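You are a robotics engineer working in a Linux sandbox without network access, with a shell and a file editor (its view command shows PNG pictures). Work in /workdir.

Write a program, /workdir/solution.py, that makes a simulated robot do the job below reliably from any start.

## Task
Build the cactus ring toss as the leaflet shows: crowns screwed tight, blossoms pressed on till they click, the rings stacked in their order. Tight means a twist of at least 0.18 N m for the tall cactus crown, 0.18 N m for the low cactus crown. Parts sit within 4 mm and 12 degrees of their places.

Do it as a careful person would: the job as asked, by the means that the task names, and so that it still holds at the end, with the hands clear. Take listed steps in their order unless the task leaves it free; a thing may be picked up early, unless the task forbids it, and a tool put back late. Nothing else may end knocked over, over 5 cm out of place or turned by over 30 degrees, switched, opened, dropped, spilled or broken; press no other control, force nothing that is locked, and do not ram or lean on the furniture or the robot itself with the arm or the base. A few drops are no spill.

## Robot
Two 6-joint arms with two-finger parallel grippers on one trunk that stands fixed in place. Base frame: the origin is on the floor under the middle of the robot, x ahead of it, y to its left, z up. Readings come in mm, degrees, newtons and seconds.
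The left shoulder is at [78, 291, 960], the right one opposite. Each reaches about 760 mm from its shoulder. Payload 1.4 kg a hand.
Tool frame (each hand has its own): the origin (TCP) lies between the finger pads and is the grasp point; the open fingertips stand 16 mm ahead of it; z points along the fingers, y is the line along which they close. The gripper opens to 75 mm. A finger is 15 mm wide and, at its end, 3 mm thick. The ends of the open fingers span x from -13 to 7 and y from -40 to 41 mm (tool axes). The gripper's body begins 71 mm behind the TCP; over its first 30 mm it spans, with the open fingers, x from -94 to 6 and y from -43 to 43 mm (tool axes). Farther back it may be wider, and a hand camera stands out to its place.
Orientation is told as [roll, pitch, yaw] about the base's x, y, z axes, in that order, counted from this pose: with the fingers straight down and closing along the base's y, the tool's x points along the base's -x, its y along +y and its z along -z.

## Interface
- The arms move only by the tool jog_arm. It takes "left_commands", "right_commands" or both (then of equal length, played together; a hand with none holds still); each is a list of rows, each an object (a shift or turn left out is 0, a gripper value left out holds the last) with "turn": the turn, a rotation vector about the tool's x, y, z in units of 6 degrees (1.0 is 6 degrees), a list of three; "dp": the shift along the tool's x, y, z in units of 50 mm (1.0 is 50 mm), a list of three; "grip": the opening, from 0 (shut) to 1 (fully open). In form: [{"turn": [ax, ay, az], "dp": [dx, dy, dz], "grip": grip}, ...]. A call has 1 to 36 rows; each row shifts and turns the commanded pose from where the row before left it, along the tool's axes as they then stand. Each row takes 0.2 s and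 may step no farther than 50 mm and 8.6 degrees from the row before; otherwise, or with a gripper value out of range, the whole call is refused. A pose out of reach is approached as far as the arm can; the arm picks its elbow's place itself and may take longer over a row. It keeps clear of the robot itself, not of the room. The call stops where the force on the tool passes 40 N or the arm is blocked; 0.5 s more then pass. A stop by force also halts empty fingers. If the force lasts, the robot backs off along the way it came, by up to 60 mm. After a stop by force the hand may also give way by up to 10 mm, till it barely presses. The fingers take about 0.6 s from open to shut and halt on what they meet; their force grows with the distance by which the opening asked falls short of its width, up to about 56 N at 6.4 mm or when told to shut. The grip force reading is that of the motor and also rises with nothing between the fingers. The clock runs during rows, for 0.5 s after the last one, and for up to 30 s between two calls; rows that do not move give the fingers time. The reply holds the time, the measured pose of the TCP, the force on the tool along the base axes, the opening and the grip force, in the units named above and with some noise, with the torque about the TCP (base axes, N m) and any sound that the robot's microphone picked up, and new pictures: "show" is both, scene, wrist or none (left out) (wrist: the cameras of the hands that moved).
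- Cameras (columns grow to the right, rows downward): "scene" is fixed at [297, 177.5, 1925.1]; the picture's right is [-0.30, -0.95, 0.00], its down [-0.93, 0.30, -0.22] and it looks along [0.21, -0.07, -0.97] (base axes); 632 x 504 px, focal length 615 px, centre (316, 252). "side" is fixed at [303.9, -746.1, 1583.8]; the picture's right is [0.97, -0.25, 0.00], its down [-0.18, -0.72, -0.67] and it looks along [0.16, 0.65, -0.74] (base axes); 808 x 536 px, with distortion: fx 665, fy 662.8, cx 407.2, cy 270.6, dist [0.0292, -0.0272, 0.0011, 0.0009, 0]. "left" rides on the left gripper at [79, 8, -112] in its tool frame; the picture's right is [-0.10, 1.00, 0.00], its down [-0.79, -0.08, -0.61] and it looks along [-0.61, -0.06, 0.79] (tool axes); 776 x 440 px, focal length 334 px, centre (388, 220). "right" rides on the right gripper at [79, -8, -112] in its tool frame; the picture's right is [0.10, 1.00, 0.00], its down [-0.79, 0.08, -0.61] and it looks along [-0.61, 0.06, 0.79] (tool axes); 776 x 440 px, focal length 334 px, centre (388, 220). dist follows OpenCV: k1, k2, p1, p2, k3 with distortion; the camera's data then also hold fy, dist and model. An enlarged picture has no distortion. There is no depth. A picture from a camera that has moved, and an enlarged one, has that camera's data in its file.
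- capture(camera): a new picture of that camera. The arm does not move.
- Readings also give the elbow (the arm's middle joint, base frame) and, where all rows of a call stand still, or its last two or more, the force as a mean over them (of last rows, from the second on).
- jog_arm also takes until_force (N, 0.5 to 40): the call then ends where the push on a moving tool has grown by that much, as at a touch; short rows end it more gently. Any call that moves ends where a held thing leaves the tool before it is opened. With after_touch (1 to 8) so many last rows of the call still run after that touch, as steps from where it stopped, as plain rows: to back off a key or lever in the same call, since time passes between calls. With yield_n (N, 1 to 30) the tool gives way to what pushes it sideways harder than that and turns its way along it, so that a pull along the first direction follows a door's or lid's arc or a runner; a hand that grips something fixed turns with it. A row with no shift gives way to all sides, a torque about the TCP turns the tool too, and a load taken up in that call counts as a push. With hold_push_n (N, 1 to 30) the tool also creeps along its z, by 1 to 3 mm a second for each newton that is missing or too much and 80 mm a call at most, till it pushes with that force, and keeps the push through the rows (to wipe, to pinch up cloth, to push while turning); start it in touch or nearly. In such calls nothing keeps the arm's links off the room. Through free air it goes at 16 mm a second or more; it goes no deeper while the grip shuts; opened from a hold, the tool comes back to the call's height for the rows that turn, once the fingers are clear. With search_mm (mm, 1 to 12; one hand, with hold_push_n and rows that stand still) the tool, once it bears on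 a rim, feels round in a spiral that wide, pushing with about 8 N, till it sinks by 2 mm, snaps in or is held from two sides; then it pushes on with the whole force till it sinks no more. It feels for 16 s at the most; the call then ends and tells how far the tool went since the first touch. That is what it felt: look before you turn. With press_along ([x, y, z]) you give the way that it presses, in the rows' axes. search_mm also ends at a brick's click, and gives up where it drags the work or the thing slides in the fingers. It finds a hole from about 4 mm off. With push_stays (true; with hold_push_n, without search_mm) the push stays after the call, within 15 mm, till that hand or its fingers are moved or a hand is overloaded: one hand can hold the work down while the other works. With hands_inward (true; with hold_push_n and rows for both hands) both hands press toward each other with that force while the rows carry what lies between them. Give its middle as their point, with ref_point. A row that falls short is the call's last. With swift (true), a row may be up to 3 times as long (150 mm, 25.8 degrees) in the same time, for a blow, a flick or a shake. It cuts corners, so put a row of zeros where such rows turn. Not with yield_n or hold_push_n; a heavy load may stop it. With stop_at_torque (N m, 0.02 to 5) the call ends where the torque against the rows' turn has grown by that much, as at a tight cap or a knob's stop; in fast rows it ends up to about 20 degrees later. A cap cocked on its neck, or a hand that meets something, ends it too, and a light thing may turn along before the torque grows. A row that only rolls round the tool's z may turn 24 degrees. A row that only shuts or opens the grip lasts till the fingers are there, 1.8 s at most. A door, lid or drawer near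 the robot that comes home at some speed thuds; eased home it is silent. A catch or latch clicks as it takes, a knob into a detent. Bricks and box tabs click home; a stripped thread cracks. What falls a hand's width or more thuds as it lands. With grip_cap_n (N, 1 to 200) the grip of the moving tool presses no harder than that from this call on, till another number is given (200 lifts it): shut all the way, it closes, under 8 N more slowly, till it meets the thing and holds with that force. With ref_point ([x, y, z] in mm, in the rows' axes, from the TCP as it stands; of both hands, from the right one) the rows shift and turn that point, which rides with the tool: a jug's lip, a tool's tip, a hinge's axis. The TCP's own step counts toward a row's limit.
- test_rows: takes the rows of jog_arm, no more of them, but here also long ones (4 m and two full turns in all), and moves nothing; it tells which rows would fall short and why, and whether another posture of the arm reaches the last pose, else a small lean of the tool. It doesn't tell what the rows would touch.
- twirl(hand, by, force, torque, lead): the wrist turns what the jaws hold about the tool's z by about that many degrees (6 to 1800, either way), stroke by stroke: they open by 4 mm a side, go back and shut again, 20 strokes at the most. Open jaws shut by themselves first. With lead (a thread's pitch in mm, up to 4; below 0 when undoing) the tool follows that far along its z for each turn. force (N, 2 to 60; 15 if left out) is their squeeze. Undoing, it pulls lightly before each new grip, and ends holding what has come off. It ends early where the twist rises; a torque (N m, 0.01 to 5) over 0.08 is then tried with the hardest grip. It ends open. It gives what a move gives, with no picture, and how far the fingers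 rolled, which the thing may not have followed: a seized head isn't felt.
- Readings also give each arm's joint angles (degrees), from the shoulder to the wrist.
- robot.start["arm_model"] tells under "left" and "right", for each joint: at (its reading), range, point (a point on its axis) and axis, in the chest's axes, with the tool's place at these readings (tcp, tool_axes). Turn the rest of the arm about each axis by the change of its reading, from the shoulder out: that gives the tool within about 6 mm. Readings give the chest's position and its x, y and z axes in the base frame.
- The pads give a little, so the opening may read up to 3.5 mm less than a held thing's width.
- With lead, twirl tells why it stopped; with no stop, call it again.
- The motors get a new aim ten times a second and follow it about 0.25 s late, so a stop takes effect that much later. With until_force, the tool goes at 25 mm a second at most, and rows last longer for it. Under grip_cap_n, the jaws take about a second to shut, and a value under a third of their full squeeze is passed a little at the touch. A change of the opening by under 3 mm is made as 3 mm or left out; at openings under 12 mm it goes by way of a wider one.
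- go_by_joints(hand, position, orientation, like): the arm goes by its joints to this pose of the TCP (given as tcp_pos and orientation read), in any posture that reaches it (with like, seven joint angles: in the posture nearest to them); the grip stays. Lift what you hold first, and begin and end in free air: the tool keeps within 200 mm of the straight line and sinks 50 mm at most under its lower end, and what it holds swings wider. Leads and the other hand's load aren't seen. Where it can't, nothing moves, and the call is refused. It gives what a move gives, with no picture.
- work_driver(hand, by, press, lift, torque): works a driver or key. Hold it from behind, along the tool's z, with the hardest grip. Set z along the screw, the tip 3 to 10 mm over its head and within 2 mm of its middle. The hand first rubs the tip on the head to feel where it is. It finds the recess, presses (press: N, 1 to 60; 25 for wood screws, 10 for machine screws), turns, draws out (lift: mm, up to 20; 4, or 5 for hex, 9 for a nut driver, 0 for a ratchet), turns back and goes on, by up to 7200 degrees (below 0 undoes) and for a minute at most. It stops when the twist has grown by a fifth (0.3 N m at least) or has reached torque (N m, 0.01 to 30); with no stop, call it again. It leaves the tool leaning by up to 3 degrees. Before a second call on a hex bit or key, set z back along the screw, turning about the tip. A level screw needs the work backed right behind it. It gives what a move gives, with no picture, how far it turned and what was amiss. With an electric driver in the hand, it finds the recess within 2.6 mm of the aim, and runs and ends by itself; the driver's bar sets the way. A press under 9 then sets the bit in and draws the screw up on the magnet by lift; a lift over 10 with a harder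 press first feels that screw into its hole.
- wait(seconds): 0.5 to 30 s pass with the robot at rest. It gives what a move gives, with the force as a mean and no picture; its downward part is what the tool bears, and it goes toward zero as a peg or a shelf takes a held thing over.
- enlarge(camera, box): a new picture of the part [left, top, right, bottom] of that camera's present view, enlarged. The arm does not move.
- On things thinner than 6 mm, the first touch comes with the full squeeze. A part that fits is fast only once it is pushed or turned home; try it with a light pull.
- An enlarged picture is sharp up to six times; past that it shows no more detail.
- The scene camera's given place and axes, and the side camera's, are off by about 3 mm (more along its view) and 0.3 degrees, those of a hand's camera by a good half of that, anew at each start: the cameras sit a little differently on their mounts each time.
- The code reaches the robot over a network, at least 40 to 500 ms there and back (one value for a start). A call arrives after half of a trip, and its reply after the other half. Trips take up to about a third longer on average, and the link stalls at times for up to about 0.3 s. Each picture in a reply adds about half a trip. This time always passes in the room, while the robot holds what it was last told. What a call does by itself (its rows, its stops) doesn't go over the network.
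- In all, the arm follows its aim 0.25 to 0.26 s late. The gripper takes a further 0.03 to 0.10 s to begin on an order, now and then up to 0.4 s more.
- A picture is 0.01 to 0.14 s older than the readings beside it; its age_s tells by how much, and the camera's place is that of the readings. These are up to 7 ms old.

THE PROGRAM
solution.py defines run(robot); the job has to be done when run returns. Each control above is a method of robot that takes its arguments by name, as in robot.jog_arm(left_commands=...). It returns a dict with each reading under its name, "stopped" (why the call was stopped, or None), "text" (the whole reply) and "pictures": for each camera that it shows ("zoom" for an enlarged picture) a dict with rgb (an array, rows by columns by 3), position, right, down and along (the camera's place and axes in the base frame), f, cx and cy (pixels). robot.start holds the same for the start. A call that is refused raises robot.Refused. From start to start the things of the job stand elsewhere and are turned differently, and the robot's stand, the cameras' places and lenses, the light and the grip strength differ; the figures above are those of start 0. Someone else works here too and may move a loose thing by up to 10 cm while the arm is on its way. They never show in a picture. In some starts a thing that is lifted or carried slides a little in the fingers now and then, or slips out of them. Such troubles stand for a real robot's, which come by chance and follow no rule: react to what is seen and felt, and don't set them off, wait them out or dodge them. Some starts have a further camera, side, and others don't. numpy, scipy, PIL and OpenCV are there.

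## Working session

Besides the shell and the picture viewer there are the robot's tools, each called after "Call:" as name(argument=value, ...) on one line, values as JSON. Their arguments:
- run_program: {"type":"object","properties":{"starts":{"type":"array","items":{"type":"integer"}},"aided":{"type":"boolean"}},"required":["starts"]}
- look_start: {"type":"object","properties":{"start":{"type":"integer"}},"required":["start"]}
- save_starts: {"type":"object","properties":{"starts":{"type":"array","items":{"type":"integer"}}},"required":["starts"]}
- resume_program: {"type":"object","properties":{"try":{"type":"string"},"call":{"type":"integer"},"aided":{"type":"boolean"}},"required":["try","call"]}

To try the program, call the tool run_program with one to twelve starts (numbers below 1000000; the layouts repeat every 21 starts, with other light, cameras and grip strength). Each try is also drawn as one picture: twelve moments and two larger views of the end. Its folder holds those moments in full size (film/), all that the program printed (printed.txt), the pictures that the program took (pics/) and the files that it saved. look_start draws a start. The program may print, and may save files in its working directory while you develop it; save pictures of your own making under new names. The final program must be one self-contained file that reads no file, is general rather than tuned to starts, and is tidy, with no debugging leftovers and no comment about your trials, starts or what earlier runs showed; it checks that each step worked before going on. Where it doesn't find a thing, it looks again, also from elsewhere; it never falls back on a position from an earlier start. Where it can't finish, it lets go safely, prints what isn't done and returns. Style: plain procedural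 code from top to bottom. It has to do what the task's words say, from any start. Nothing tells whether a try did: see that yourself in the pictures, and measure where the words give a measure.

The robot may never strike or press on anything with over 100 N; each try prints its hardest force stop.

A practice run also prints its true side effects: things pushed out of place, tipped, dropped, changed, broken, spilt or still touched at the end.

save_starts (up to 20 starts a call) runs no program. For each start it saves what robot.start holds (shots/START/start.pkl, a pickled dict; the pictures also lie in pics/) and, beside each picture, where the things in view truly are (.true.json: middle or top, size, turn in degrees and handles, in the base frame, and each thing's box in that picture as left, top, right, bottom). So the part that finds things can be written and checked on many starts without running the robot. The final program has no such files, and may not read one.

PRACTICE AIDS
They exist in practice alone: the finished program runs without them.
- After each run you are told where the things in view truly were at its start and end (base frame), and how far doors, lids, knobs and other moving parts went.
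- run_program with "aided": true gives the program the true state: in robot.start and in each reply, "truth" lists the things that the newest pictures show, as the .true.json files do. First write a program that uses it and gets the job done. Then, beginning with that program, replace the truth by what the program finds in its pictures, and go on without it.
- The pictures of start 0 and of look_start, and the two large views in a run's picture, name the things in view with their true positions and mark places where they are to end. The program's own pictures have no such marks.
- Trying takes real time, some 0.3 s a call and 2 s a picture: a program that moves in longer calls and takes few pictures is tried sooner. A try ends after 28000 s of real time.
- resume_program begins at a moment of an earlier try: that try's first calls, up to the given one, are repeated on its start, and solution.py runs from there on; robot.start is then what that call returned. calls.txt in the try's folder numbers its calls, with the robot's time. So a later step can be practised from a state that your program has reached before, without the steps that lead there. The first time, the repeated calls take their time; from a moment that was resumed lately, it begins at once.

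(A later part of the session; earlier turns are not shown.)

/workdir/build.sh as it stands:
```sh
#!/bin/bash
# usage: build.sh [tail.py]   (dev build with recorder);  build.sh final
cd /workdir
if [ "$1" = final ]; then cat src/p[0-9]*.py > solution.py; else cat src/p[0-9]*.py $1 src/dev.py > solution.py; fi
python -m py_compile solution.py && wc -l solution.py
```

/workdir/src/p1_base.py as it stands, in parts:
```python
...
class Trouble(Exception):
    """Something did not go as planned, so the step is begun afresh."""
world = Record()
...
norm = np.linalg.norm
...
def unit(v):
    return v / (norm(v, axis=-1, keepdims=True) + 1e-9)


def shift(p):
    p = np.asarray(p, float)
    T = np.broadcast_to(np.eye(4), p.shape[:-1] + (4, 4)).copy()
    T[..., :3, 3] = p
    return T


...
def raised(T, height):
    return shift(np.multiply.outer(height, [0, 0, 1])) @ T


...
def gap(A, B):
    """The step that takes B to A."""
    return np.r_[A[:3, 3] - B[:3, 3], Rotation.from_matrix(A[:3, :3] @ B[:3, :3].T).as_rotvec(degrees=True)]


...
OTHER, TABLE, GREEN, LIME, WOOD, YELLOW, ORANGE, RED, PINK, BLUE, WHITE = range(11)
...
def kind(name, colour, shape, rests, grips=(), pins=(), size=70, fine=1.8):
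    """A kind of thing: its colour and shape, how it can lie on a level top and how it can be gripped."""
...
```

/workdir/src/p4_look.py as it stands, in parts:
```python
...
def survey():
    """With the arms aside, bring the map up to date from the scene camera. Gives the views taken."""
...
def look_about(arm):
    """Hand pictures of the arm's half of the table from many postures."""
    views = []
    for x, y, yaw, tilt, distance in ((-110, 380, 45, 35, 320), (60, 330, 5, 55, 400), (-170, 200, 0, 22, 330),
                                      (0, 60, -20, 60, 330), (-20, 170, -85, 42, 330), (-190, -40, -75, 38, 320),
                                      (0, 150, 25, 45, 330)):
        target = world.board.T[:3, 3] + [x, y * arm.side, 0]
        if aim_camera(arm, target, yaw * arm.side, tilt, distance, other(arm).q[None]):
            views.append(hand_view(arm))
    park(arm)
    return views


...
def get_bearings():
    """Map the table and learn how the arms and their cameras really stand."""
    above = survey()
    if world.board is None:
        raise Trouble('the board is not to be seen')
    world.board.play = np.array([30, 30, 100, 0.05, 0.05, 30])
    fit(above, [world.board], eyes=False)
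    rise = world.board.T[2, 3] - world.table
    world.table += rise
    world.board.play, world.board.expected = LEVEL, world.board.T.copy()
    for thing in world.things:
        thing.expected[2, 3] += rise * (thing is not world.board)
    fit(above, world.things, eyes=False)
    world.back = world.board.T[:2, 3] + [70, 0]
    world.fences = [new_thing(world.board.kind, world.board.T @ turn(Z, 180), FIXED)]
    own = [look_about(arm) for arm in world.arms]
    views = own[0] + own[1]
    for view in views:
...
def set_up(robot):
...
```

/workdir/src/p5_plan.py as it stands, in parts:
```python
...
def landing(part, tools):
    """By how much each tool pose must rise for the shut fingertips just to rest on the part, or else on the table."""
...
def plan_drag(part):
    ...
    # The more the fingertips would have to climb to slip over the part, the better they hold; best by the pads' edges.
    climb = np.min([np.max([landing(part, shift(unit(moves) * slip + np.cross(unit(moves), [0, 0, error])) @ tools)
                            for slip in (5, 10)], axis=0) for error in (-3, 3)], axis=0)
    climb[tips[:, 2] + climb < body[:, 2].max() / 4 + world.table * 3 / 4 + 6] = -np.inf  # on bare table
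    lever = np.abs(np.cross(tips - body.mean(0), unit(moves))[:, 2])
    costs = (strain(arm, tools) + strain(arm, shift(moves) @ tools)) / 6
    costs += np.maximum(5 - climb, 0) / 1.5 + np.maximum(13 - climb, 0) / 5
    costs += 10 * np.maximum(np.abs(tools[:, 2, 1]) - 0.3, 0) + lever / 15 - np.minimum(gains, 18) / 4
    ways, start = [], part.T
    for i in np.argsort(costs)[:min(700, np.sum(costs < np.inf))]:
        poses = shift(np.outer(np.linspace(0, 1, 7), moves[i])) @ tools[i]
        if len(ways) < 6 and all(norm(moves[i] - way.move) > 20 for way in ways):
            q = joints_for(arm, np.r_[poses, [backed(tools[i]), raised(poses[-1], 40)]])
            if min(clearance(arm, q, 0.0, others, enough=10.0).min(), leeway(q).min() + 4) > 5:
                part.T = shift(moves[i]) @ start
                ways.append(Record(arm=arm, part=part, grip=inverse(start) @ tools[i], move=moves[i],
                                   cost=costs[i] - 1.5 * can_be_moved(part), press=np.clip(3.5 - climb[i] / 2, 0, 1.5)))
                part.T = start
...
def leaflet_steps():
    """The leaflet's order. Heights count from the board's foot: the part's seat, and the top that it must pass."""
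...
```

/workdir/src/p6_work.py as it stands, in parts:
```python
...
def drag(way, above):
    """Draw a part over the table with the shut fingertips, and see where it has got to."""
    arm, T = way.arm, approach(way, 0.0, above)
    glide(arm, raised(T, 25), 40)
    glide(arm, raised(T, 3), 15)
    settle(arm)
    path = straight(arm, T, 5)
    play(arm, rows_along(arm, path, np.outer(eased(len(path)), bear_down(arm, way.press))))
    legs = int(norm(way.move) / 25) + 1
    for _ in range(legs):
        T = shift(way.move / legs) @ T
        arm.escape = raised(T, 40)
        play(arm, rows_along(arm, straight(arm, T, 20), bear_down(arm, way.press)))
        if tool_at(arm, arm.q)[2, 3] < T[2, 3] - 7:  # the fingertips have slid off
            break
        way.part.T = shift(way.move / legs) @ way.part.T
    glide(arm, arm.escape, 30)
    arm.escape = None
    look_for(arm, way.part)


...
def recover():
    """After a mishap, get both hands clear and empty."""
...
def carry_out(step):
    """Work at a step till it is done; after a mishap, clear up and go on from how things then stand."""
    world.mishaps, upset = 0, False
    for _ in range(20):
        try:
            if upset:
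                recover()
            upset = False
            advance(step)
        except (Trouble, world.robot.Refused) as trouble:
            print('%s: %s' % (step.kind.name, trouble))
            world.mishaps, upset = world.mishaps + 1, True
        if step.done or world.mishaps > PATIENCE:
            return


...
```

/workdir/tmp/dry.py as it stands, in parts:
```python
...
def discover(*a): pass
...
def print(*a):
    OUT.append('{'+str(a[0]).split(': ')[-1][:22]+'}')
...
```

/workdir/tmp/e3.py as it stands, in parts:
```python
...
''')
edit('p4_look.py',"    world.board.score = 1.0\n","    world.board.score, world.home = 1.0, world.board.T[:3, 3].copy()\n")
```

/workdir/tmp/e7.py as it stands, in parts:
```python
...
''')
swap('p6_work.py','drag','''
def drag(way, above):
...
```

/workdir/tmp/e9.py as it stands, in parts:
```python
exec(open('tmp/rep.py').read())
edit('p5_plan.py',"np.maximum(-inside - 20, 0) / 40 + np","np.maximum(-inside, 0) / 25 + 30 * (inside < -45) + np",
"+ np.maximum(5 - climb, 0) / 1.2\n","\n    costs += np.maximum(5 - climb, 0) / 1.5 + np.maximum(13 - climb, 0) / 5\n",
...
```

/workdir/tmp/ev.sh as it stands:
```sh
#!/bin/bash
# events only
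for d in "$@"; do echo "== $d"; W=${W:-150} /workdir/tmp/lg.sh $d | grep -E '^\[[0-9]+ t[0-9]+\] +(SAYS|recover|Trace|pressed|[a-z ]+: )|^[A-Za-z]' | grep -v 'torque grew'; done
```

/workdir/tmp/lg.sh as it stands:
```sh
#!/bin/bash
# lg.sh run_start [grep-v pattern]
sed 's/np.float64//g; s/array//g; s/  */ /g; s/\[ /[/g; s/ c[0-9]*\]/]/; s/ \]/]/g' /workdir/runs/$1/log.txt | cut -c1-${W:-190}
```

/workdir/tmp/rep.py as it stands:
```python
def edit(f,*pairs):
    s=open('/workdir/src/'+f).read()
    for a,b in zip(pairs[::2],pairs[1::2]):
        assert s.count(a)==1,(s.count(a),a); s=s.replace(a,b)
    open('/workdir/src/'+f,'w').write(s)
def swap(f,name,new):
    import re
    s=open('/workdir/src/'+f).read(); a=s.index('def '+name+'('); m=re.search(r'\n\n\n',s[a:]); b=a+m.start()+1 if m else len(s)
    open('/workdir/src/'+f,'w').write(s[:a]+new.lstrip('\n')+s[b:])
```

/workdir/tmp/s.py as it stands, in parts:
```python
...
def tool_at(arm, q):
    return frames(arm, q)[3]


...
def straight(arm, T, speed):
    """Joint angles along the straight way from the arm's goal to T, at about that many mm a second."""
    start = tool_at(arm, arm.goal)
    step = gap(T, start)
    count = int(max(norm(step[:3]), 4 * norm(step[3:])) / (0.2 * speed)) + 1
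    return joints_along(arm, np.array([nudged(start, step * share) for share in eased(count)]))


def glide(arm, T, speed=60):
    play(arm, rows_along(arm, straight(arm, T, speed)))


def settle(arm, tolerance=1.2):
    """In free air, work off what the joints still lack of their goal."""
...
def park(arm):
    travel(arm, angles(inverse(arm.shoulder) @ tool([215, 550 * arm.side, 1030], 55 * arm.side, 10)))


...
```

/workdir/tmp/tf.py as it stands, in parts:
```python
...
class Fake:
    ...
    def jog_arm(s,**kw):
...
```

```bash
cd /workdir; cat > tmp/e.py <<'EOF'
exec(open('tmp/rep.py').read())
edit('p6_work.py',"""    glide(arm, raised(T, 3), 15)
    settle(arm)
    path = straight(arm, T, 5)
""","""    glide(arm, raised(T, 9), 15)
    path = straight(arm, raised(T, gap(tool_at(arm, arm.goal), tool_at(arm, arm.q))[2]), 8)
""","T[2, 3] - 7:","T[2, 3] - 9:","for _ in range(20):","for _ in range(40):")
edit('p5_plan.py',"""    ways, start = [], part.T
""","""    # Pressed on its near slope, a part that is barely in reach would slip out of it.
    slant = landing(part, shift(-2 * unit(out)) @ tools) - landing(part, shift(-5 * unit(out)) @ tools)
    costs += np.clip(slant, 0, 2) * max(norm(out) - 700, 0) / 25
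    ways, start = [], part.T
""")
edit('p4_look.py',"""        target = world.board.T[:3, 3] + [x, y * arm.side, 0]
""","""        target = np.r_[world.back + [x - 70, y * arm.side], world.table]
""","""    if world.board is None:
        raise Trouble('the board is not to be seen')
""","""    if world.board is None:
        for view in (view for arm in world.arms for view in look_about(arm)):
            discover([view], [WOOD])
        above = survey()
    if world.board is None:
        raise Trouble('the board is not to be seen')
""")
swap('p6_work.py','run','''
def clear_hands():
    """Leave both hands empty and out of the way."""
    for _ in range(3):
        try:
            recover()
            for arm in world.arms:
                park(arm)
            return
        except (Trouble, world.robot.Refused) as trouble:
            print(trouble)
    world.robot.jog_arm(left_commands=[{'grip': 1.0}], right_commands=[{'grip': 1.0}])


def run(robot):
    set_up(robot)
    steps = leaflet_steps()
    try:
        get_bearings()
        for step in steps:
            carry_out(step)
            if not step.done:
                break
    except (Trouble, robot.Refused) as trouble:
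        print(trouble)
    clear_hands()
    missing = [step.kind.name for step in steps if not step.done]
    print('Not put on: ' + ', '.join(missing) if missing else 'The ring toss is built.')
''')
EOF
python tmp/e.py; cat > src/t_part.py <<'EOF'


def run(robot):
    set_up(robot)
    steps = leaflet_steps()
    get_bearings()
    failed = set()
    for step in steps:
        if step.post not in failed:
            carry_out(step)
            if not step.done:
                failed.add(step.post)
                clear_hands()
    clear_hands()
    survey()
PATIENCE = 4
EOF
(timeout 250 python tmp/d9.py 0 5 6 | cut -c1-130) & timeout 400 python tmp/dry.py 9 13 18 19; wait
```

```text
9  607  0:l54/54 1:r42/42 2:l50>l18/72 3:l24/66 4:l36/36 5:D55,689(111@-180)l28>l18/72 6:r18/72[l48,80] 7:l30/60[l42,30] 8:l48/48 9:r48/48 10:r48/48 11:r42/42v9 12:r42/42v9 13:r36/36v9 14:r42/42v9 | sim 1562s cpu 31s
0 cactus arm [797.5 344.6 732.7] 737 y-18 t61 s1 cost -2.1 press 0.8 tip z 30 move [-33.7  50.2] 3.6s
0 cactus arm [763.7 394.8 732.7] 708 y5 t58 s16 cost -2.9 press 1.4 tip z 19 move [-105.    21.9] 5.4s
0 cactus arm [802.9 461.4 732.7] 758 y-3 t68 s61 cost 3.5 press 0.5 tip z 27 move [-82.3  72.4] 5.8s
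0 cactus arm [720.6 533.8 732.7] 699 y32 t53 s19 cost -3.5 press 1.2 tip z 22 move [-108.6  -35.8] 6.6s
5 cactus arm [769.  124.4 740. ] 738 y-25 t60 s50 cost 2.3 press 0.1 tip z 27 move [  1.2 108.2] 5.7s
5 cactus arm [770.2 232.6 740. ] 722 y-17 t62 s22 cost 0.1 press 0.5 tip z 29 move [-20.8  73.8] 6.1s
5 cactus arm [749.4 306.4 740. ] 698 y-13 t53 s-14 cost -1.3 press 0.8 tip z 20 move [-70.   75.5] 6.8s
6 cactus arm [788.3 410.2 733.4] 742 y3 t58 s14 cost -1.4 press 1.2 tip z 32 move [-88.7  57.4] 6.8s
6 cactus arm [699.6 467.6 733.4] 667 y15 t42 s-7 cost -3.2 press 0.0 tip z 25 move [-103.3   28.2] 6.5s
13  566  0:r54/54 1:r48/48 2:l6>r18/72 3:l16>r18/72 4:r48/48 5:D51,665(110@154)l24>l18/72 6:l12/78[l36,85] 7:r15/90[l84,45] 8:l48/48 9:l48/48 10:r48/48 11:r48/48v9 12:r48/48v9 13:r42/42v9 14:r36/36v9 | sim 1582s cpu 50s
18  564  0:r54/54 1:r42/42 2:l31>l18/72 3:l18>r30/60 4:l30/30 5:D13,480(100@176)l0/90 6:r24/66[l42,80] 7:l48/48[l48,30] 8:l48/48 9:r48/48 10:r42/42 11:r48/48v9 12:r36/36v9 13:r30/30v9 14:r42/42v9 | sim 1573s cpu 39s
19  615  0:l54/54 1:D57,714(110@94)l54/54v25 2:l18>r18/72 3:l40/66 4:r48/48 5:r18>l18/72 6:r30/60[l54,75] 7:r18>l30/60[r42,30] 8:l48/48 9:r36/36 10:r42/42 11:D57,728(73@-168)r48/48v9 12:r36/36v9 13:r48/48v9 14:r42/42v9 | sim 1684s cpu 31s
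```

```bash
cd /workdir; ./build.sh src/t_part.py; free -m | head -2
```

```text
2254 solution.py
               total        used        free      shared  buff/cache   available
Mem:            3984         357        3299          13         559        3627
```

Call:
run_program(starts=[63,64,67,68,69,71,72,74,76,79,81,82])

```text
start 63: the program ran to its end; ended at 2031 s after 874 calls; force stops 0; side effects: none; picture: runs/027_start63/film.png
truly, at the start (base frame, mm): game board middle [676.0, 37.0, 795.0], turned 90.0 degrees; long trunk piece middle [446.0, 243.0, 740.0], turned -173.0 degrees; cactus arm middle [799.0, 462.0, 734.0], turned -84.0 degrees; short trunk piece middle [491.0, 64.0, 731.0], turned 107.0 degrees; cactus arm middle [491.0, 256.0, 734.0], turned -90.0 degrees; long trunk piece middle [539.0, -124.0, 740.0], turned 43.0 degrees; cactus arm middle [794.0, 346.0, 734.0], turned -89.0 degrees; barrel cactus middle [463.0, 326.0, 752.0], turned -50.0 degrees; toss ring middle [560.0, -292.0, 725.0], turned 24.0 degrees; toss ring middle [455.0, -96.0, 725.0], turned -5.0 degrees; toss ring middle [654.0, -247.0, 725.0], turned -5.0 degrees; toss ring middle [713.0, -388.0, 725.0], turned -103.0 degrees; tall cactus crown middle [415.0, 74.0, 737.0], turned -10.0 degrees; cactus blossom middle [454.0, -364.0, 727.0], turned -98.0 degrees; low cactus crown middle [558.0, -7.0, 737.0], turned 43.0 degrees; cactus blossom middle [419.0, -233.0, 727.0], turned -99.0 degrees
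truly, at the end (base frame, mm): game board middle [644.0, 50.0, 795.0], turned 95.0 degrees; long trunk piece middle [643.0, 65.0, 764.0], turned -178.0 degrees; cactus arm middle [799.0, 462.0, 734.0], turned -84.0 degrees; short trunk piece middle [484.0, 80.0, 731.0], turned 104.0 degrees; cactus arm middle [654.0, -76.0, 815.0], turned -85.0 degrees; long trunk piece middle [654.0, -55.0, 764.0], turned 95.0 degrees; cactus arm middle [475.0, 30.0, 747.0], turned 39.0 degrees; barrel cactus middle [633.0, 180.0, 776.0], turned -58.0 degrees; toss ring middle [632.0, 180.0, 749.0], turned 88.0 degrees; toss ring middle [633.0, 179.0, 760.0], turned 31.0 degrees; toss ring middle [631.0, 179.0, 771.0], turned 59.0 degrees; toss ring middle [632.0, 180.0, 782.0], turned -38.0 degrees; tall cactus crown middle [415.0, 74.0, 737.0], turned -10.0 degrees; cactus blossom middle [454.0, -364.0, 727.0], turned -98.0 degrees; low cactus crown middle [564.0, -5.0, 736.0], turned 21.0 degrees; cactus blossom middle [419.0, -233.0, 727.0], turned -99.0 degrees
[874 t2030 c322] END 0 1 2!! 3FAIL!!!!! 4FAIL!!!!! 10 11 12 13 14 rss ['194924', '179480']

start 64: the program ran to its end; ended at 2333 s after 1095 calls; force stops 0; side effects: none; picture: runs/027_start64/film.png
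truly, at the start (base frame, mm): game board middle [555.0, 30.0, 795.0], turned -90.0 degrees; long trunk piece middle [438.0, 193.0, 740.0], turned 58.0 degrees; cactus arm middle [702.0, 291.0, 734.0], turned -30.0 degrees; short trunk piece middle [330.0, -116.0, 731.0], turned 122.0 degrees; cactus arm middle [628.0, 395.0, 750.0], turned -67.0 degrees; long trunk piece middle [382.0, -17.0, 740.0], turned -86.0 degrees; cactus arm middle [540.0, 294.0, 746.0], turned -82.0 degrees; barrel cactus middle [294.0, 133.0, 752.0], turned -156.0 degrees; toss ring middle [425.0, -145.0, 725.0], turned -36.0 degrees; toss ring middle [443.0, -285.0, 725.0], turned 12.0 degrees; toss ring middle [592.0, -229.0, 725.0], turned 6.0 degrees; toss ring middle [696.0, -366.0, 725.0], turned 1.0 degrees; tall cactus crown middle [322.0, 249.0, 737.0], turned -63.0 degrees; cactus blossom middle [331.0, 15.0, 727.0], turned 121.0 degrees; low cactus crown middle [397.0, 56.0, 737.0], turned -15.0 degrees; cactus blossom middle [297.0, -33.0, 727.0], turned -16.0 degrees
truly, at the end (base frame, mm): game board middle [553.0, 34.0, 795.0], turned -91.0 degrees; long trunk piece middle [552.0, 19.0, 764.0], turned -2.0 degrees; cactus arm middle [552.0, -1.0, 815.0], turned -94.0 degrees; short trunk piece middle [555.0, 139.0, 821.0], turned 177.0 degrees; cactus arm middle [556.0, 159.0, 815.0], turned 88.0 degrees; long trunk piece middle [555.0, 139.0, 764.0], turned -91.0 degrees; cactus arm middle [554.0, 118.0, 863.0], turned -94.0 degrees; barrel cactus middle [549.0, -96.0, 776.0], turned 160.0 degrees; toss ring middle [548.0, -96.0, 749.0], turned -23.0 degrees; toss ring middle [548.0, -97.0, 760.0], turned 48.0 degrees; toss ring middle [548.0, -96.0, 771.0],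 turned 19.0 degrees; toss ring middle [548.0, -96.0, 782.0], turned 15.0 degrees; tall cactus crown middle [555.0, 139.0, 890.0], turned 153.0 degrees; cactus blossom middle [555.0, 139.0, 923.0], turned 153.0 degrees; low cactus crown middle [553.0, 19.0, 830.0], turned 174.0 degrees; cactus blossom middle [553.0, 19.0, 851.0], turned 42.0 degrees
[1095 t2332 c290] END 0 1 2 3 4 5 6 7 8 9! 10 11 12 13 14 rss ['190864', '164076']

start 67: the program ran to its end; ended at 2629 s after 1201 calls; force stops 0; side effects: none; picture: runs/027_start67/film.png
truly, at the start (base frame, mm): game board middle [685.0, 97.0, 795.0], turned -90.0 degrees; long trunk piece middle [410.0, 356.0, 740.0], turned 7.0 degrees; cactus arm middle [556.0, 371.0, 746.0], turned 157.0 degrees; short trunk piece middle [486.0, 151.0, 731.0], turned -103.0 degrees; cactus arm middle [787.0, 308.0, 734.0], turned 50.0 degrees; long trunk piece middle [500.0, 89.0, 740.0], turned 59.0 degrees; cactus arm middle [534.0, 191.0, 734.0], turned 159.0 degrees; barrel cactus middle [474.0, 18.0, 752.0], turned 77.0 degrees; toss ring middle [743.0, -220.0, 725.0], turned 161.0 degrees; toss ring middle [456.0, -90.0, 725.0], turned -105.0 degrees; toss ring middle [545.0, -300.0, 725.0], turned -18.0 degrees; toss ring middle [586.0, -186.0, 725.0], turned -24.0 degrees; tall cactus crown middle [404.0, 85.0, 737.0], turned -100.0 degrees; cactus blossom middle [417.0, 271.0, 727.0], turned -50.0 degrees; low cactus crown middle [556.0, -102.0, 737.0], turned -17.0 degrees; cactus blossom middle [586.0, -27.0, 727.0], turned 175.0 degrees
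truly, at the end (base frame, mm): game board middle [639.0, 112.0, 795.0], turned -81.0 degrees; long trunk piece middle [642.0, 98.0, 764.0], turned 9.0 degrees; cactus arm middle [621.0, 237.0, 815.0], turned 97.0 degrees; short trunk piece middle [623.0, 216.0, 821.0], turned -82.0 degrees; cactus arm middle [625.0, 196.0, 863.0], turned -84.0 degrees; long trunk piece middle [623.0, 216.0, 764.0], turned 98.0 degrees; cactus arm middle [644.0, 77.0, 815.0], turned -83.0 degrees; barrel cactus middle [659.0, -17.0, 776.0], turned 64.0 degrees; toss ring middle [659.0, -17.0, 749.0], turned 172.0 degrees; toss ring middle [657.0, -17.0, 760.0], turned -95.0 degrees; toss ring middle [658.0, -17.0, 771.0], turned 7.0 degrees; toss ring middle [658.0, -16.0, 782.0], turned -2.0 degrees; tall cactus crown middle [623.0, 216.0, 890.0], turned 164.0 degrees; cactus blossom middle [623.0, 216.0, 923.0], turned -70.0 degrees; low cactus crown middle [641.0, 97.0, 830.0], turned 175.0 degrees; cactus blossom middle [641.0, 97.0, 851.0], turned 140.0 degrees
[1201 t2629 c361] END 0 1 2 3 4 5! 6 7 8 9 10 11 12 13 14 rss ['208044', '170980']

start 68: the program ran to its end; ended at 2193 s after 1070 calls; force stops 0; side effects: none; picture: runs/027_start68/film.png
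truly, at the start (base frame, mm): game board middle [605.0, -70.0, 795.0], turned -90.0 degrees; long trunk piece middle [455.0, 34.0, 740.0], turned -171.0 degrees; cactus arm middle [765.0, 126.0, 734.0], turned -113.0 degrees; short trunk piece middle [441.0, -21.0, 731.0], turned -174.0 degrees; cactus arm middle [536.0, 230.0, 760.0], turned 4.0 degrees; long trunk piece middle [659.0, -504.0, 740.0], turned 82.0 degrees; cactus arm middle [517.0, 335.0, 734.0], turned 164.0 degrees; barrel cactus middle [428.0, 181.0, 752.0], turned 86.0 degrees; toss ring middle [607.0, -423.0, 725.0], turned -45.0 degrees; toss ring middle [463.0, -344.0, 725.0], turned -11.0 degrees; toss ring middle [621.0, -296.0, 725.0], turned -81.0 degrees; toss ring middle [357.0, -317.0, 725.0], turned 173.0 degrees; tall cactus crown middle [460.0, -107.0, 737.0], turned 149.0 degrees; cactus blossom middle [359.0, -107.0, 727.0], turned 65.0 degrees; low cactus crown middle [458.0, -481.0, 737.0], turned 169.0 degrees; cactus blossom middle [456.0, -203.0, 727.0], turned 85.0 degrees
truly, at the end (base frame, mm): game board middle [604.0, -68.0, 795.0], turned -90.0 degrees; long trunk piece middle [603.0, 37.0, 764.0], turned 179.0 degrees; cactus arm middle [603.0, 16.0, 863.0], turned -93.0 degrees; short trunk piece middle [604.0, 36.0, 821.0], turned 179.0 degrees; cactus arm middle [603.0, -104.0, 815.0], turned -92.0 degrees; long trunk piece middle [604.0, -83.0, 764.0], turned 92.0 degrees; cactus arm middle [604.0, 57.0, 815.0], turned 90.0 degrees; barrel cactus middle [603.0, -198.0, 776.0], turned 49.0 degrees; toss ring middle [602.0, -198.0, 749.0], turned -13.0 degrees; toss ring middle [602.0, -198.0, 760.0], turned 18.0 degrees; toss ring middle [602.0, -197.0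, 771.0], turned -96.0 degrees; toss ring middle [604.0, -198.0, 782.0], turned 171.0 degrees; tall cactus crown middle [604.0, 37.0, 890.0], turned 151.0 degrees; cactus blossom middle [604.0, 37.0, 923.0], turned 77.0 degrees; low cactus crown middle [604.0, -83.0, 831.0], turned 131.0 degrees; cactus blossom middle [604.0, -83.0, 852.0], turned 86.0 degrees
[1070 t2193 c318] END 0 1 2 3 4 5 6 7 8 9 10 11 12 13 14 rss ['194044', '180128']

start 69: the program ran to its end; ended at 2568 s after 1096 calls; force stops 0; side effects: none; picture: runs/027_start69/film.png
truly, at the start (base frame, mm): game board middle [582.0, 58.0, 795.0], turned -90.0 degrees; long trunk piece middle [436.0, 235.0, 740.0], turned -156.0 degrees; cactus arm middle [311.0, 471.0, 734.0], turned -95.0 degrees; short trunk piece middle [417.0, -16.0, 731.0], turned -159.0 degrees; cactus arm middle [334.0, 176.0, 750.0], turned -170.0 degrees; long trunk piece middle [516.0, -160.0, 740.0], turned -97.0 degrees; cactus arm middle [782.0, 414.0, 734.0], turned -37.0 degrees; barrel cactus middle [347.0, 271.0, 752.0], turned -45.0 degrees; toss ring middle [495.0, -279.0, 725.0], turned -83.0 degrees; toss ring middle [382.0, -326.0, 725.0], turned -73.0 degrees; toss ring middle [400.0, -130.0, 725.0], turned 40.0 degrees; toss ring middle [703.0, -247.0, 725.0], turned 77.0 degrees; tall cactus crown middle [453.0, 160.0, 737.0], turned -150.0 degrees; cactus blossom middle [407.0, 82.0, 727.0], turned 112.0 degrees; low cactus crown middle [590.0, -215.0, 737.0], turned -38.0 degrees; cactus blossom middle [444.0, -206.0, 727.0], turned 70.0 degrees
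truly, at the end (base frame, mm): game board middle [576.0, 69.0, 795.0], turned -92.0 degrees; long trunk piece middle [579.0, 173.0, 764.0], turned 178.0 degrees; cactus arm middle [575.0, 33.0, 815.0], turned -94.0 degrees; short trunk piece middle [580.0, 173.0, 821.0], turned -92.0 degrees; cactus arm middle [580.0, 194.0, 815.0], turned 88.0 degrees; long trunk piece middle [576.0, 54.0, 764.0], turned -90.0 degrees; cactus arm middle [579.0, 153.0, 863.0], turned -92.0 degrees; barrel cactus middle [573.0, -62.0, 776.0], turned -86.0 degrees; toss ring middle [572.0, -63.0, 749.0], turned -55.0 degrees; toss ring middle [573.0, -63.0, 760.0], turned 6.0 degrees; toss ring middle [400.0, -130.0, 725.0], turned 40.0 degrees; toss ring middle [703.0, -247.0, 725.0], turned 77.0 degrees; tall cactus crown middle [579.0, 174.0, 890.0], turned 145.0 degrees; cactus blossom middle [579.0, 174.0, 923.0], turned 128.0 degrees; low cactus crown middle [576.0, 54.0, 830.0], turned 168.0 degrees; cactus blossom middle [576.0, 54.0, 851.0], turned 96.0 degrees
[1096 t2566 c329] END 0 1 2 3! 4 5 6 7 8 9 10 11 12 13FAIL!!!!! rss ['183768', '163340']

start 71: the program ran to its end; ended at 2844 s after 1217 calls; force stops 0; side effects: none; picture: runs/027_start71/film.png
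truly, at the start (base frame, mm): game board middle [678.0, -100.0, 795.0], turned -91.0 degrees; long trunk piece middle [668.0, 293.0, 740.0], turned 65.0 degrees; cactus arm middle [447.0, 21.0, 734.0], turned -80.0 degrees; short trunk piece middle [407.0, -124.0, 731.0], turned 178.0 degrees; cactus arm middle [690.0, 148.0, 746.0], turned -85.0 degrees; long trunk piece middle [403.0, -14.0, 740.0], turned 172.0 degrees; cactus arm middle [436.0, 233.0, 750.0], turned 141.0 degrees; barrel cactus middle [471.0, 112.0, 752.0], turned -156.0 degrees; toss ring middle [512.0, -458.0, 725.0], turned 2.0 degrees; toss ring middle [550.0, -263.0, 725.0], turned 93.0 degrees; toss ring middle [668.0, -405.0, 725.0], turned 103.0 degrees; toss ring middle [737.0, -512.0, 725.0], turned 51.0 degrees; tall cactus crown middle [536.0, -169.0, 737.0], turned 14.0 degrees; cactus blossom middle [470.0, -174.0, 727.0], turned 170.0 degrees; low cactus crown middle [403.0, 89.0, 737.0], turned 153.0 degrees; cactus blossom middle [509.0, -96.0, 727.0], turned -49.0 degrees
truly, at the end (base frame, mm): game board middle [636.0, -96.0, 795.0], turned -89.0 degrees; long trunk piece middle [636.0, -111.0, 764.0], turned 0.0 degrees; cactus arm middle [635.0, -132.0, 815.0], turned -95.0 degrees; short trunk piece middle [635.0, 9.0, 821.0], turned -179.0 degrees; cactus arm middle [634.0, -12.0, 863.0], turned -92.0 degrees; long trunk piece middle [635.0, 8.0, 764.0], turned -180.0 degrees; cactus arm middle [635.0, 29.0, 815.0], turned 90.0 degrees; barrel cactus middle [638.0, -226.0, 776.0], turned 162.0 degrees; toss ring middle [637.0, -227.0, 749.0], turned 49.0 degrees; toss ring middle [638.0, -227.0, 760.0], turned 124.0 degrees; toss ring middle [637.0, -226.0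, 771.0], turned 134.0 degrees; toss ring middle [637.0, -225.0, 782.0], turned 90.0 degrees; tall cactus crown middle [635.0, 9.0, 890.0], turned -167.0 degrees; cactus blossom middle [635.0, 9.0, 923.0], turned -173.0 degrees; low cactus crown middle [637.0, -111.0, 830.0], turned 129.0 degrees; cactus blossom middle [637.0, -111.0, 851.0], turned -56.0 degrees
[1217 t2843 c284] END 0 1 2 3 4 5 6 7! 8 9 10 11 12 13 14 rss ['205232', '182640']

start 72: the program ran to its end; ended at 2529 s after 1049 calls; force stops 0; side effects: none; picture: runs/027_start72/film.png
truly, at the start (base frame, mm): game board middle [607.0, 31.0, 795.0], turned -97.0 degrees; long trunk piece middle [339.0, -68.0, 740.0], turned 24.0 degrees; cactus arm middle [743.0, 375.0, 734.0], turned -4.0 degrees; short trunk piece middle [332.0, 272.0, 731.0], turned -167.0 degrees; cactus arm middle [392.0, 299.0, 734.0], turned -15.0 degrees; long trunk piece middle [464.0, -28.0, 740.0], turned -55.0 degrees; cactus arm middle [382.0, 199.0, 734.0], turned -138.0 degrees; barrel cactus middle [487.0, 33.0, 752.0], turned 7.0 degrees; toss ring middle [477.0, -270.0, 725.0], turned -33.0 degrees; toss ring middle [377.0, -201.0, 725.0], turned 109.0 degrees; toss ring middle [646.0, -263.0, 725.0], turned -119.0 degrees; toss ring middle [524.0, -387.0, 725.0], turned 141.0 degrees; tall cactus crown middle [406.0, -74.0, 737.0], turned -177.0 degrees; cactus blossom middle [359.0, 219.0, 727.0], turned -82.0 degrees; low cactus crown middle [408.0, 240.0, 737.0], turned 169.0 degrees; cactus blossom middle [489.0, 147.0, 727.0], turned 134.0 degrees
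truly, at the end (base frame, mm): game board middle [602.0, 42.0, 795.0], turned -96.0 degrees; long trunk piece middle [614.0, 146.0, 764.0], turned 85.0 degrees; cactus arm middle [611.0, 126.0, 863.0], turned -100.0 degrees; short trunk piece middle [614.0, 145.0, 821.0], turned -97.0 degrees; cactus arm middle [617.0, 166.0, 815.0], turned 83.0 degrees; long trunk piece middle [601.0, 27.0, 764.0], turned -98.0 degrees; cactus arm middle [598.0, 6.0, 815.0], turned -99.0 degrees; barrel cactus middle [587.0, -87.0, 776.0], turned -4.0 degrees; toss ring middle [587.0, -88.0, 749.0], turned -10.0 degrees; toss ring middle [587.0, -87.0, 760.0], turned 149.0 degrees; toss ring middle [586.0, -87.0, 771.0], turned -95.0 degrees; toss ring middle [587.0, -87.0, 782.0], turned 165.0 degrees; tall cactus crown middle [614.0, 146.0, 890.0], turned -133.0 degrees; cactus blossom middle [614.0, 146.0, 923.0], turned -71.0 degrees; low cactus crown middle [601.0, 27.0, 830.0], turned 141.0 degrees; cactus blossom middle [601.0, 27.0, 851.0], turned 123.0 degrees
[1049 t2528 c263] END 0 1 2 3 4 5 6 7 8 9 10 11 12 13 14 rss ['190072', '179104']

start 74: the program ran to its end; ended at 2004 s after 1032 calls; force stops 0; side effects: none; picture: runs/027_start74/film.png
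truly, at the start (base frame, mm): game board middle [532.0, 68.0, 795.0], turned -91.0 degrees; long trunk piece middle [424.0, 103.0, 740.0], turned -169.0 degrees; cactus arm middle [250.0, 96.0, 734.0], turned 98.0 degrees; short trunk piece middle [284.0, 427.0, 731.0], turned -8.0 degrees; cactus arm middle [792.0, 292.0, 734.0], turned -140.0 degrees; long trunk piece middle [540.0, -160.0, 740.0], turned -87.0 degrees; cactus arm middle [248.0, 386.0, 734.0], turned -124.0 degrees; barrel cactus middle [274.0, 212.0, 752.0], turned -82.0 degrees; toss ring middle [284.0, -239.0, 725.0], turned 38.0 degrees; toss ring middle [381.0, -153.0, 725.0], turned -146.0 degrees; toss ring middle [577.0, -298.0, 725.0], turned -110.0 degrees; toss ring middle [468.0, -336.0, 725.0], turned 51.0 degrees; tall cactus crown middle [315.0, -38.0, 737.0], turned -122.0 degrees; cactus blossom middle [303.0, 269.0, 727.0], turned -169.0 degrees; low cactus crown middle [236.0, 8.0, 737.0], turned -89.0 degrees; cactus blossom middle [340.0, 38.0, 727.0], turned -143.0 degrees
truly, at the end (base frame, mm): game board middle [528.0, 76.0, 795.0], turned -92.0 degrees; long trunk piece middle [527.0, 60.0, 764.0], turned 175.0 degrees; cactus arm middle [524.0, 40.0, 815.0], turned -98.0 degrees; short trunk piece middle [532.0, 180.0, 821.0], turned -93.0 degrees; cactus arm middle [531.0, 160.0, 863.0], turned -93.0 degrees; long trunk piece middle [532.0, 180.0, 764.0], turned -93.0 degrees; cactus arm middle [534.0, 201.0, 815.0], turned 87.0 degrees; barrel cactus middle [522.0, -55.0, 776.0], turned -125.0 degrees; toss ring middle [520.0, -55.0, 749.0], turned 125.0 degrees; toss ring middle [521.0, -54.0, 760.0], turned -134.0 degrees; toss ring middle [523.0, -54.0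, 771.0], turned -83.0 degrees; toss ring middle [522.0, -54.0, 782.0], turned 93.0 degrees; tall cactus crown middle [532.0, 181.0, 890.0], turned -140.0 degrees; cactus blossom middle [532.0, 181.0, 923.0], turned -126.0 degrees; low cactus crown middle [527.0, 61.0, 830.0], turned 173.0 degrees; cactus blossom middle [527.0, 61.0, 851.0], turned -141.0 degrees
[1032 t2004 c265] END 0 1 2 3 4 5 6 7 8! 9 10 11 12 13 14 rss ['189028', '147568']

start 76: the program ran to its end; ended at 2190 s after 1051 calls; force stops 0; side effects: none; picture: runs/027_start76/film.png
truly, at the start (base frame, mm): game board middle [566.0, 11.0, 795.0], turned -86.0 degrees; long trunk piece middle [348.0, 288.0, 740.0], turned 175.0 degrees; cactus arm middle [303.0, 391.0, 734.0], turned -130.0 degrees; short trunk piece middle [353.0, 202.0, 731.0], turned 128.0 degrees; cactus arm middle [567.0, 303.0, 746.0], turned -60.0 degrees; long trunk piece middle [498.0, -244.0, 740.0], turned -125.0 degrees; cactus arm middle [722.0, 369.0, 734.0], turned -105.0 degrees; barrel cactus middle [425.0, 200.0, 752.0], turned -2.0 degrees; toss ring middle [456.0, -448.0, 725.0], turned -7.0 degrees; toss ring middle [408.0, -229.0, 725.0], turned -88.0 degrees; toss ring middle [597.0, -236.0, 725.0], turned -58.0 degrees; toss ring middle [542.0, -412.0, 725.0], turned 98.0 degrees; tall cactus crown middle [375.0, 24.0, 737.0], turned -142.0 degrees; cactus blossom middle [314.0, -265.0, 727.0], turned 170.0 degrees; low cactus crown middle [429.0, 130.0, 737.0], turned -156.0 degrees; cactus blossom middle [375.0, -68.0, 727.0], turned -84.0 degrees
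truly, at the end (base frame, mm): game board middle [562.0, 15.0, 795.0], turned -84.0 degrees; long trunk piece middle [564.0, 0.0, 764.0], turned 95.0 degrees; cactus arm middle [548.0, 139.0, 815.0], turned 96.0 degrees; short trunk piece middle [551.0, 119.0, 821.0], turned 96.0 degrees; cactus arm middle [565.0, -22.0, 815.0], turned -85.0 degrees; long trunk piece middle [551.0, 119.0, 764.0], turned -82.0 degrees; cactus arm middle [553.0, 99.0, 863.0], turned -85.0 degrees; barrel cactus middle [576.0, -115.0, 776.0], turned -31.0 degrees; toss ring middle [575.0, -115.0, 749.0], turned 30.0 degrees; toss ring middle [576.0, -115.0, 760.0], turned -82.0 degrees; toss ring middle [574.0, -115.0, 771.0], turned -52.0 degrees; toss ring middle [575.0, -115.0, 782.0], turned 134.0 degrees; tall cactus crown middle [550.0, 119.0, 890.0], turned 142.0 degrees; cactus blossom middle [550.0, 119.0, 923.0], turned -167.0 degrees; low cactus crown middle [564.0, 0.0, 831.0], turned 32.0 degrees; cactus blossom middle [564.0, 0.0, 852.0], turned -60.0 degrees
[1051 t2190 c298] END 0 1 2 3 4 5 6 7! 8 9 10 11 12 13 14 rss ['196572', '183480']

start 79: the program ran to its end; ended at 2461 s after 1177 calls; force stops 0; side effects: none; picture: runs/027_start79/film.png
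truly, at the start (base frame, mm): game board middle [467.0, 143.0, 795.0], turned -89.0 degrees; long trunk piece middle [340.0, 343.0, 740.0], turned 3.0 degrees; cactus arm middle [196.0, 129.0, 734.0], turned -34.0 degrees; short trunk piece middle [352.0, 241.0, 731.0], turned -160.0 degrees; cactus arm middle [301.0, 173.0, 734.0], turned -108.0 degrees; long trunk piece middle [477.0, -76.0, 740.0], turned 159.0 degrees; cactus arm middle [699.0, 460.0, 734.0], turned -81.0 degrees; barrel cactus middle [269.0, 418.0, 752.0], turned 165.0 degrees; toss ring middle [249.0, -72.0, 725.0], turned 131.0 degrees; toss ring middle [427.0, -271.0, 725.0], turned -62.0 degrees; toss ring middle [572.0, -195.0, 725.0], turned 163.0 degrees; toss ring middle [477.0, -157.0, 725.0], turned -142.0 degrees; tall cactus crown middle [355.0, -138.0, 737.0], turned -161.0 degrees; cactus blossom middle [369.0, -41.0, 727.0], turned -43.0 degrees; low cactus crown middle [210.0, 303.0, 737.0], turned -121.0 degrees; cactus blossom middle [278.0, 29.0, 727.0], turned 42.0 degrees
truly, at the end (base frame, mm): game board middle [455.0, 141.0, 795.0], turned -95.0 degrees; long trunk piece middle [454.0, 126.0, 764.0], turned -95.0 degrees; cactus arm middle [451.0, 106.0, 815.0], turned -97.0 degrees; short trunk piece middle [463.0, 246.0, 821.0], turned 175.0 degrees; cactus arm middle [464.0, 266.0, 815.0], turned 85.0 degrees; long trunk piece middle [463.0, 246.0, 764.0], turned 175.0 degrees; cactus arm middle [461.0, 225.0, 863.0], turned -96.0 degrees; barrel cactus middle [445.0, 11.0, 776.0], turned 70.0 degrees; toss ring middle [446.0, 12.0, 749.0], turned 37.0 degrees; toss ring middle [445.0, 12.0, 760.0], turned -96.0 degrees; toss ring middle [445.0, 12.0, 771.0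], turned -152.0 degrees; toss ring middle [446.0, 11.0, 782.0], turned -161.0 degrees; tall cactus crown middle [463.0, 246.0, 890.0], turned -129.0 degrees; cactus blossom middle [463.0, 246.0, 923.0], turned -58.0 degrees; low cactus crown middle [453.0, 126.0, 830.0], turned 160.0 degrees; cactus blossom middle [453.0, 126.0, 851.0], turned 52.0 degrees
[1177 t2461 c352] END 0 1 2 3 4 5 6 7 8 9! 10 11 12 13 14 rss ['193424', '159820']

start 81: the program ran to its end; ended at 2032 s after 1024 calls; force stops 0; side effects: none; picture: runs/027_start81/film.png
truly, at the start (base frame, mm): game board middle [564.0, 32.0, 795.0], turned -90.0 degrees; long trunk piece middle [449.0, 19.0, 740.0], turned 5.0 degrees; cactus arm middle [683.0, 310.0, 734.0], turned -165.0 degrees; short trunk piece middle [381.0, 321.0, 731.0], turned 139.0 degrees; cactus arm middle [509.0, 408.0, 750.0], turned -159.0 degrees; long trunk piece middle [487.0, -227.0, 740.0], turned 59.0 degrees; cactus arm middle [533.0, 218.0, 734.0], turned 167.0 degrees; barrel cactus middle [336.0, 150.0, 752.0], turned -119.0 degrees; toss ring middle [576.0, -268.0, 725.0], turned -68.0 degrees; toss ring middle [337.0, -333.0, 725.0], turned 51.0 degrees; toss ring middle [519.0, -392.0, 725.0], turned 117.0 degrees; toss ring middle [684.0, -338.0, 725.0], turned -30.0 degrees; tall cactus crown middle [391.0, -193.0, 737.0], turned -98.0 degrees; cactus blossom middle [434.0, 188.0, 727.0], turned 102.0 degrees; low cactus crown middle [348.0, -52.0, 737.0], turned -61.0 degrees; cactus blossom middle [298.0, -201.0, 727.0], turned 61.0 degrees
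truly, at the end (base frame, mm): game board middle [563.0, 34.0, 795.0], turned -89.0 degrees; long trunk piece middle [561.0, 139.0, 764.0], turned 0.0 degrees; cactus arm middle [563.0, -1.0, 815.0], turned -92.0 degrees; short trunk piece middle [561.0, 139.0, 821.0], turned 90.0 degrees; cactus arm middle [561.0, 159.0, 815.0], turned 90.0 degrees; long trunk piece middle [564.0, 19.0, 764.0], turned 90.0 degrees; cactus arm middle [561.0, 119.0, 863.0], turned -91.0 degrees; barrel cactus middle [565.0, -96.0, 776.0], turned -158.0 degrees; toss ring middle [564.0, -97.0, 749.0], turned -38.0 degrees; toss ring middle [564.0, -97.0, 760.0], turned 127.0 degrees; toss ring middle [564.0, -96.0, 771.0], turned 148.0 degrees; toss ring middle [565.0, -96.0, 782.0], turned -45.0 degrees; tall cactus crown middle [561.0, 139.0, 890.0], turned -125.0 degrees; cactus blossom middle [561.0, 139.0, 923.0], turned 95.0 degrees; low cactus crown middle [563.0, 19.0, 830.0], turned 144.0 degrees; cactus blossom middle [563.0, 19.0, 851.0], turned 87.0 degrees
[1024 t2032 c305] END 0 1 2 3 4! 5 6 7 8 9 10 11 12 13 14 rss ['194240', '182572']

start 82: the program ran to its end; ended at 2562 s after 1283 calls; force stops 0; side effects: none; picture: runs/027_start82/film.png
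truly, at the start (base frame, mm): game board middle [615.0, -86.0, 795.0], turned -93.0 degrees; long trunk piece middle [762.0, 167.0, 740.0], turned 111.0 degrees; cactus arm middle [473.0, 42.0, 734.0], turned 147.0 degrees; short trunk piece middle [390.0, -56.0, 731.0], turned 42.0 degrees; cactus arm middle [345.0, 324.0, 734.0], turned -125.0 degrees; long trunk piece middle [354.0, -161.0, 740.0], turned -80.0 degrees; cactus arm middle [581.0, 145.0, 754.0], turned -69.0 degrees; barrel cactus middle [455.0, -19.0, 752.0], turned 73.0 degrees; toss ring middle [525.0, -363.0, 725.0], turned -148.0 degrees; toss ring middle [648.0, -414.0, 725.0], turned -5.0 degrees; toss ring middle [382.0, -381.0, 725.0], turned -93.0 degrees; toss ring middle [782.0, -390.0, 725.0], turned 176.0 degrees; tall cactus crown middle [384.0, 81.0, 737.0], turned 76.0 degrees; cactus blossom middle [384.0, -241.0, 727.0], turned 72.0 degrees; low cactus crown middle [487.0, -91.0, 737.0], turned 168.0 degrees; cactus blossom middle [469.0, -192.0, 727.0], turned -5.0 degrees
truly, at the end (base frame, mm): game board middle [605.0, -72.0, 795.0], turned -93.0 degrees; long trunk piece middle [604.0, -87.0, 764.0], turned 87.0 degrees; cactus arm middle [612.0, 53.0, 815.0], turned 86.0 degrees; short trunk piece middle [611.0, 32.0, 821.0], turned -4.0 degrees; cactus arm middle [609.0, 12.0, 863.0], turned -96.0 degrees; long trunk piece middle [611.0, 32.0, 764.0], turned -95.0 degrees; cactus arm middle [601.0, -108.0, 815.0], turned -99.0 degrees; barrel cactus middle [598.0, -203.0, 776.0], turned 53.0 degrees; toss ring middle [599.0, -202.0, 749.0], turned -135.0 degrees; toss ring middle [598.0, -202.0, 760.0], turned 22.0 degrees; toss ring middle [599.0, -204.0, 771.0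], turned 31.0 degrees; toss ring middle [599.0, -203.0, 782.0], turned -170.0 degrees; tall cactus crown middle [610.0, 33.0, 890.0], turned -167.0 degrees; cactus blossom middle [610.0, 33.0, 923.0], turned 124.0 degrees; low cactus crown middle [604.0, -87.0, 830.0], turned -145.0 degrees; cactus blossom middle [604.0, -87.0, 851.0], turned 7.0 degrees
[1283 t2562 c349] END 0 1 2! 3 4 5 6 7 8 9 10 11 12 13 14 rss ['205364', '181712']
```

```bash
cd /workdir
cp solution.py tmp/sol027.py; tmp/ev.sh 027_start{63,64,67,68,69,71,72,74,76,79,81,82} | sed 's/; the commanded pose.*//' | grep -v 'pressed True' | grep -v 'heard: snap' | cut -c1-130
```

```text
== 027_start63
[217 t466] cactus arm: a pose is out of reach
[217 t466] cactus arm: a pose is out of reach
[371 t816] SAYS ['stopped in row 7 (left hand): the held thing left the tool
[371 t818] cactus arm: stopped in row 7 (left hand): the held thing left the tool
[406 t903] cactus arm: a pose is out of reach
[406 t903] cactus arm: a pose is out of reach
[427 t954] SAYS ['stopped in row 12 (left hand): the held thing left the tool
[427 t958] cactus arm: stopped in row 12 (left hand): the held thing left the tool
[478 t1075] SAYS ['stopped in row 6 (left hand): the held thing left the tool
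[478 t1077] cactus arm: stopped in row 6 (left hand): the held thing left the tool
[514 t1169] short trunk: no short trunk is to be seen
[545 t1257] short trunk: no short trunk is to be seen
[576 t1355] short trunk: no short trunk is to be seen
[607 t1440] short trunk: no short trunk is to be seen
[639 t1534] short trunk: no short trunk is to be seen
== 027_start64
[860 t1836] yellow blossom: the yellow blossom is not seen in the fingers as it should be
== 027_start67
[486 t1027] SAYS ['stopped in row 6 (left hand): the held thing left the tool
[486 t1029] cactus arm: stopped in row 6 (left hand): the held thing left the tool
== 027_start68
== 027_start69
[241 t518] SAYS ['stopped in row 7 (left hand): the held thing left the tool
[241 t520] cactus arm: stopped in row 7 (left hand): the held thing left the tool
[1004 t2324] white ring: the white ring is not where it was
[1036 t2409] white ring: no white ring is to be seen
[1068 t2494] white ring: no white ring is to be seen
[1080 t2527] white ring: the white ring is not where it was
[1093 t2558] white ring: the white ring is not where it was
== 027_start71
[667 t1591] low crown: the low crown does not go on
== 027_start72
== 027_start74
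[767 t1497] pink blossom: the pink blossom is not where it was
== 027_start76
[542 t1167] low crown: the low crown is not where it was
== 027_start79
[954 t2012] yellow blossom: the fingers did not close on the yellow blossom
== 027_start81
[297 t568] short trunk: the fingers did not close on the short trunk
== 027_start82
[236 t477] SAYS ['stopped in row 11 (right hand): the held thing left the tool
[236 t480] cactus arm: stopped in row 11 (right hand): the held thing left the tool
```

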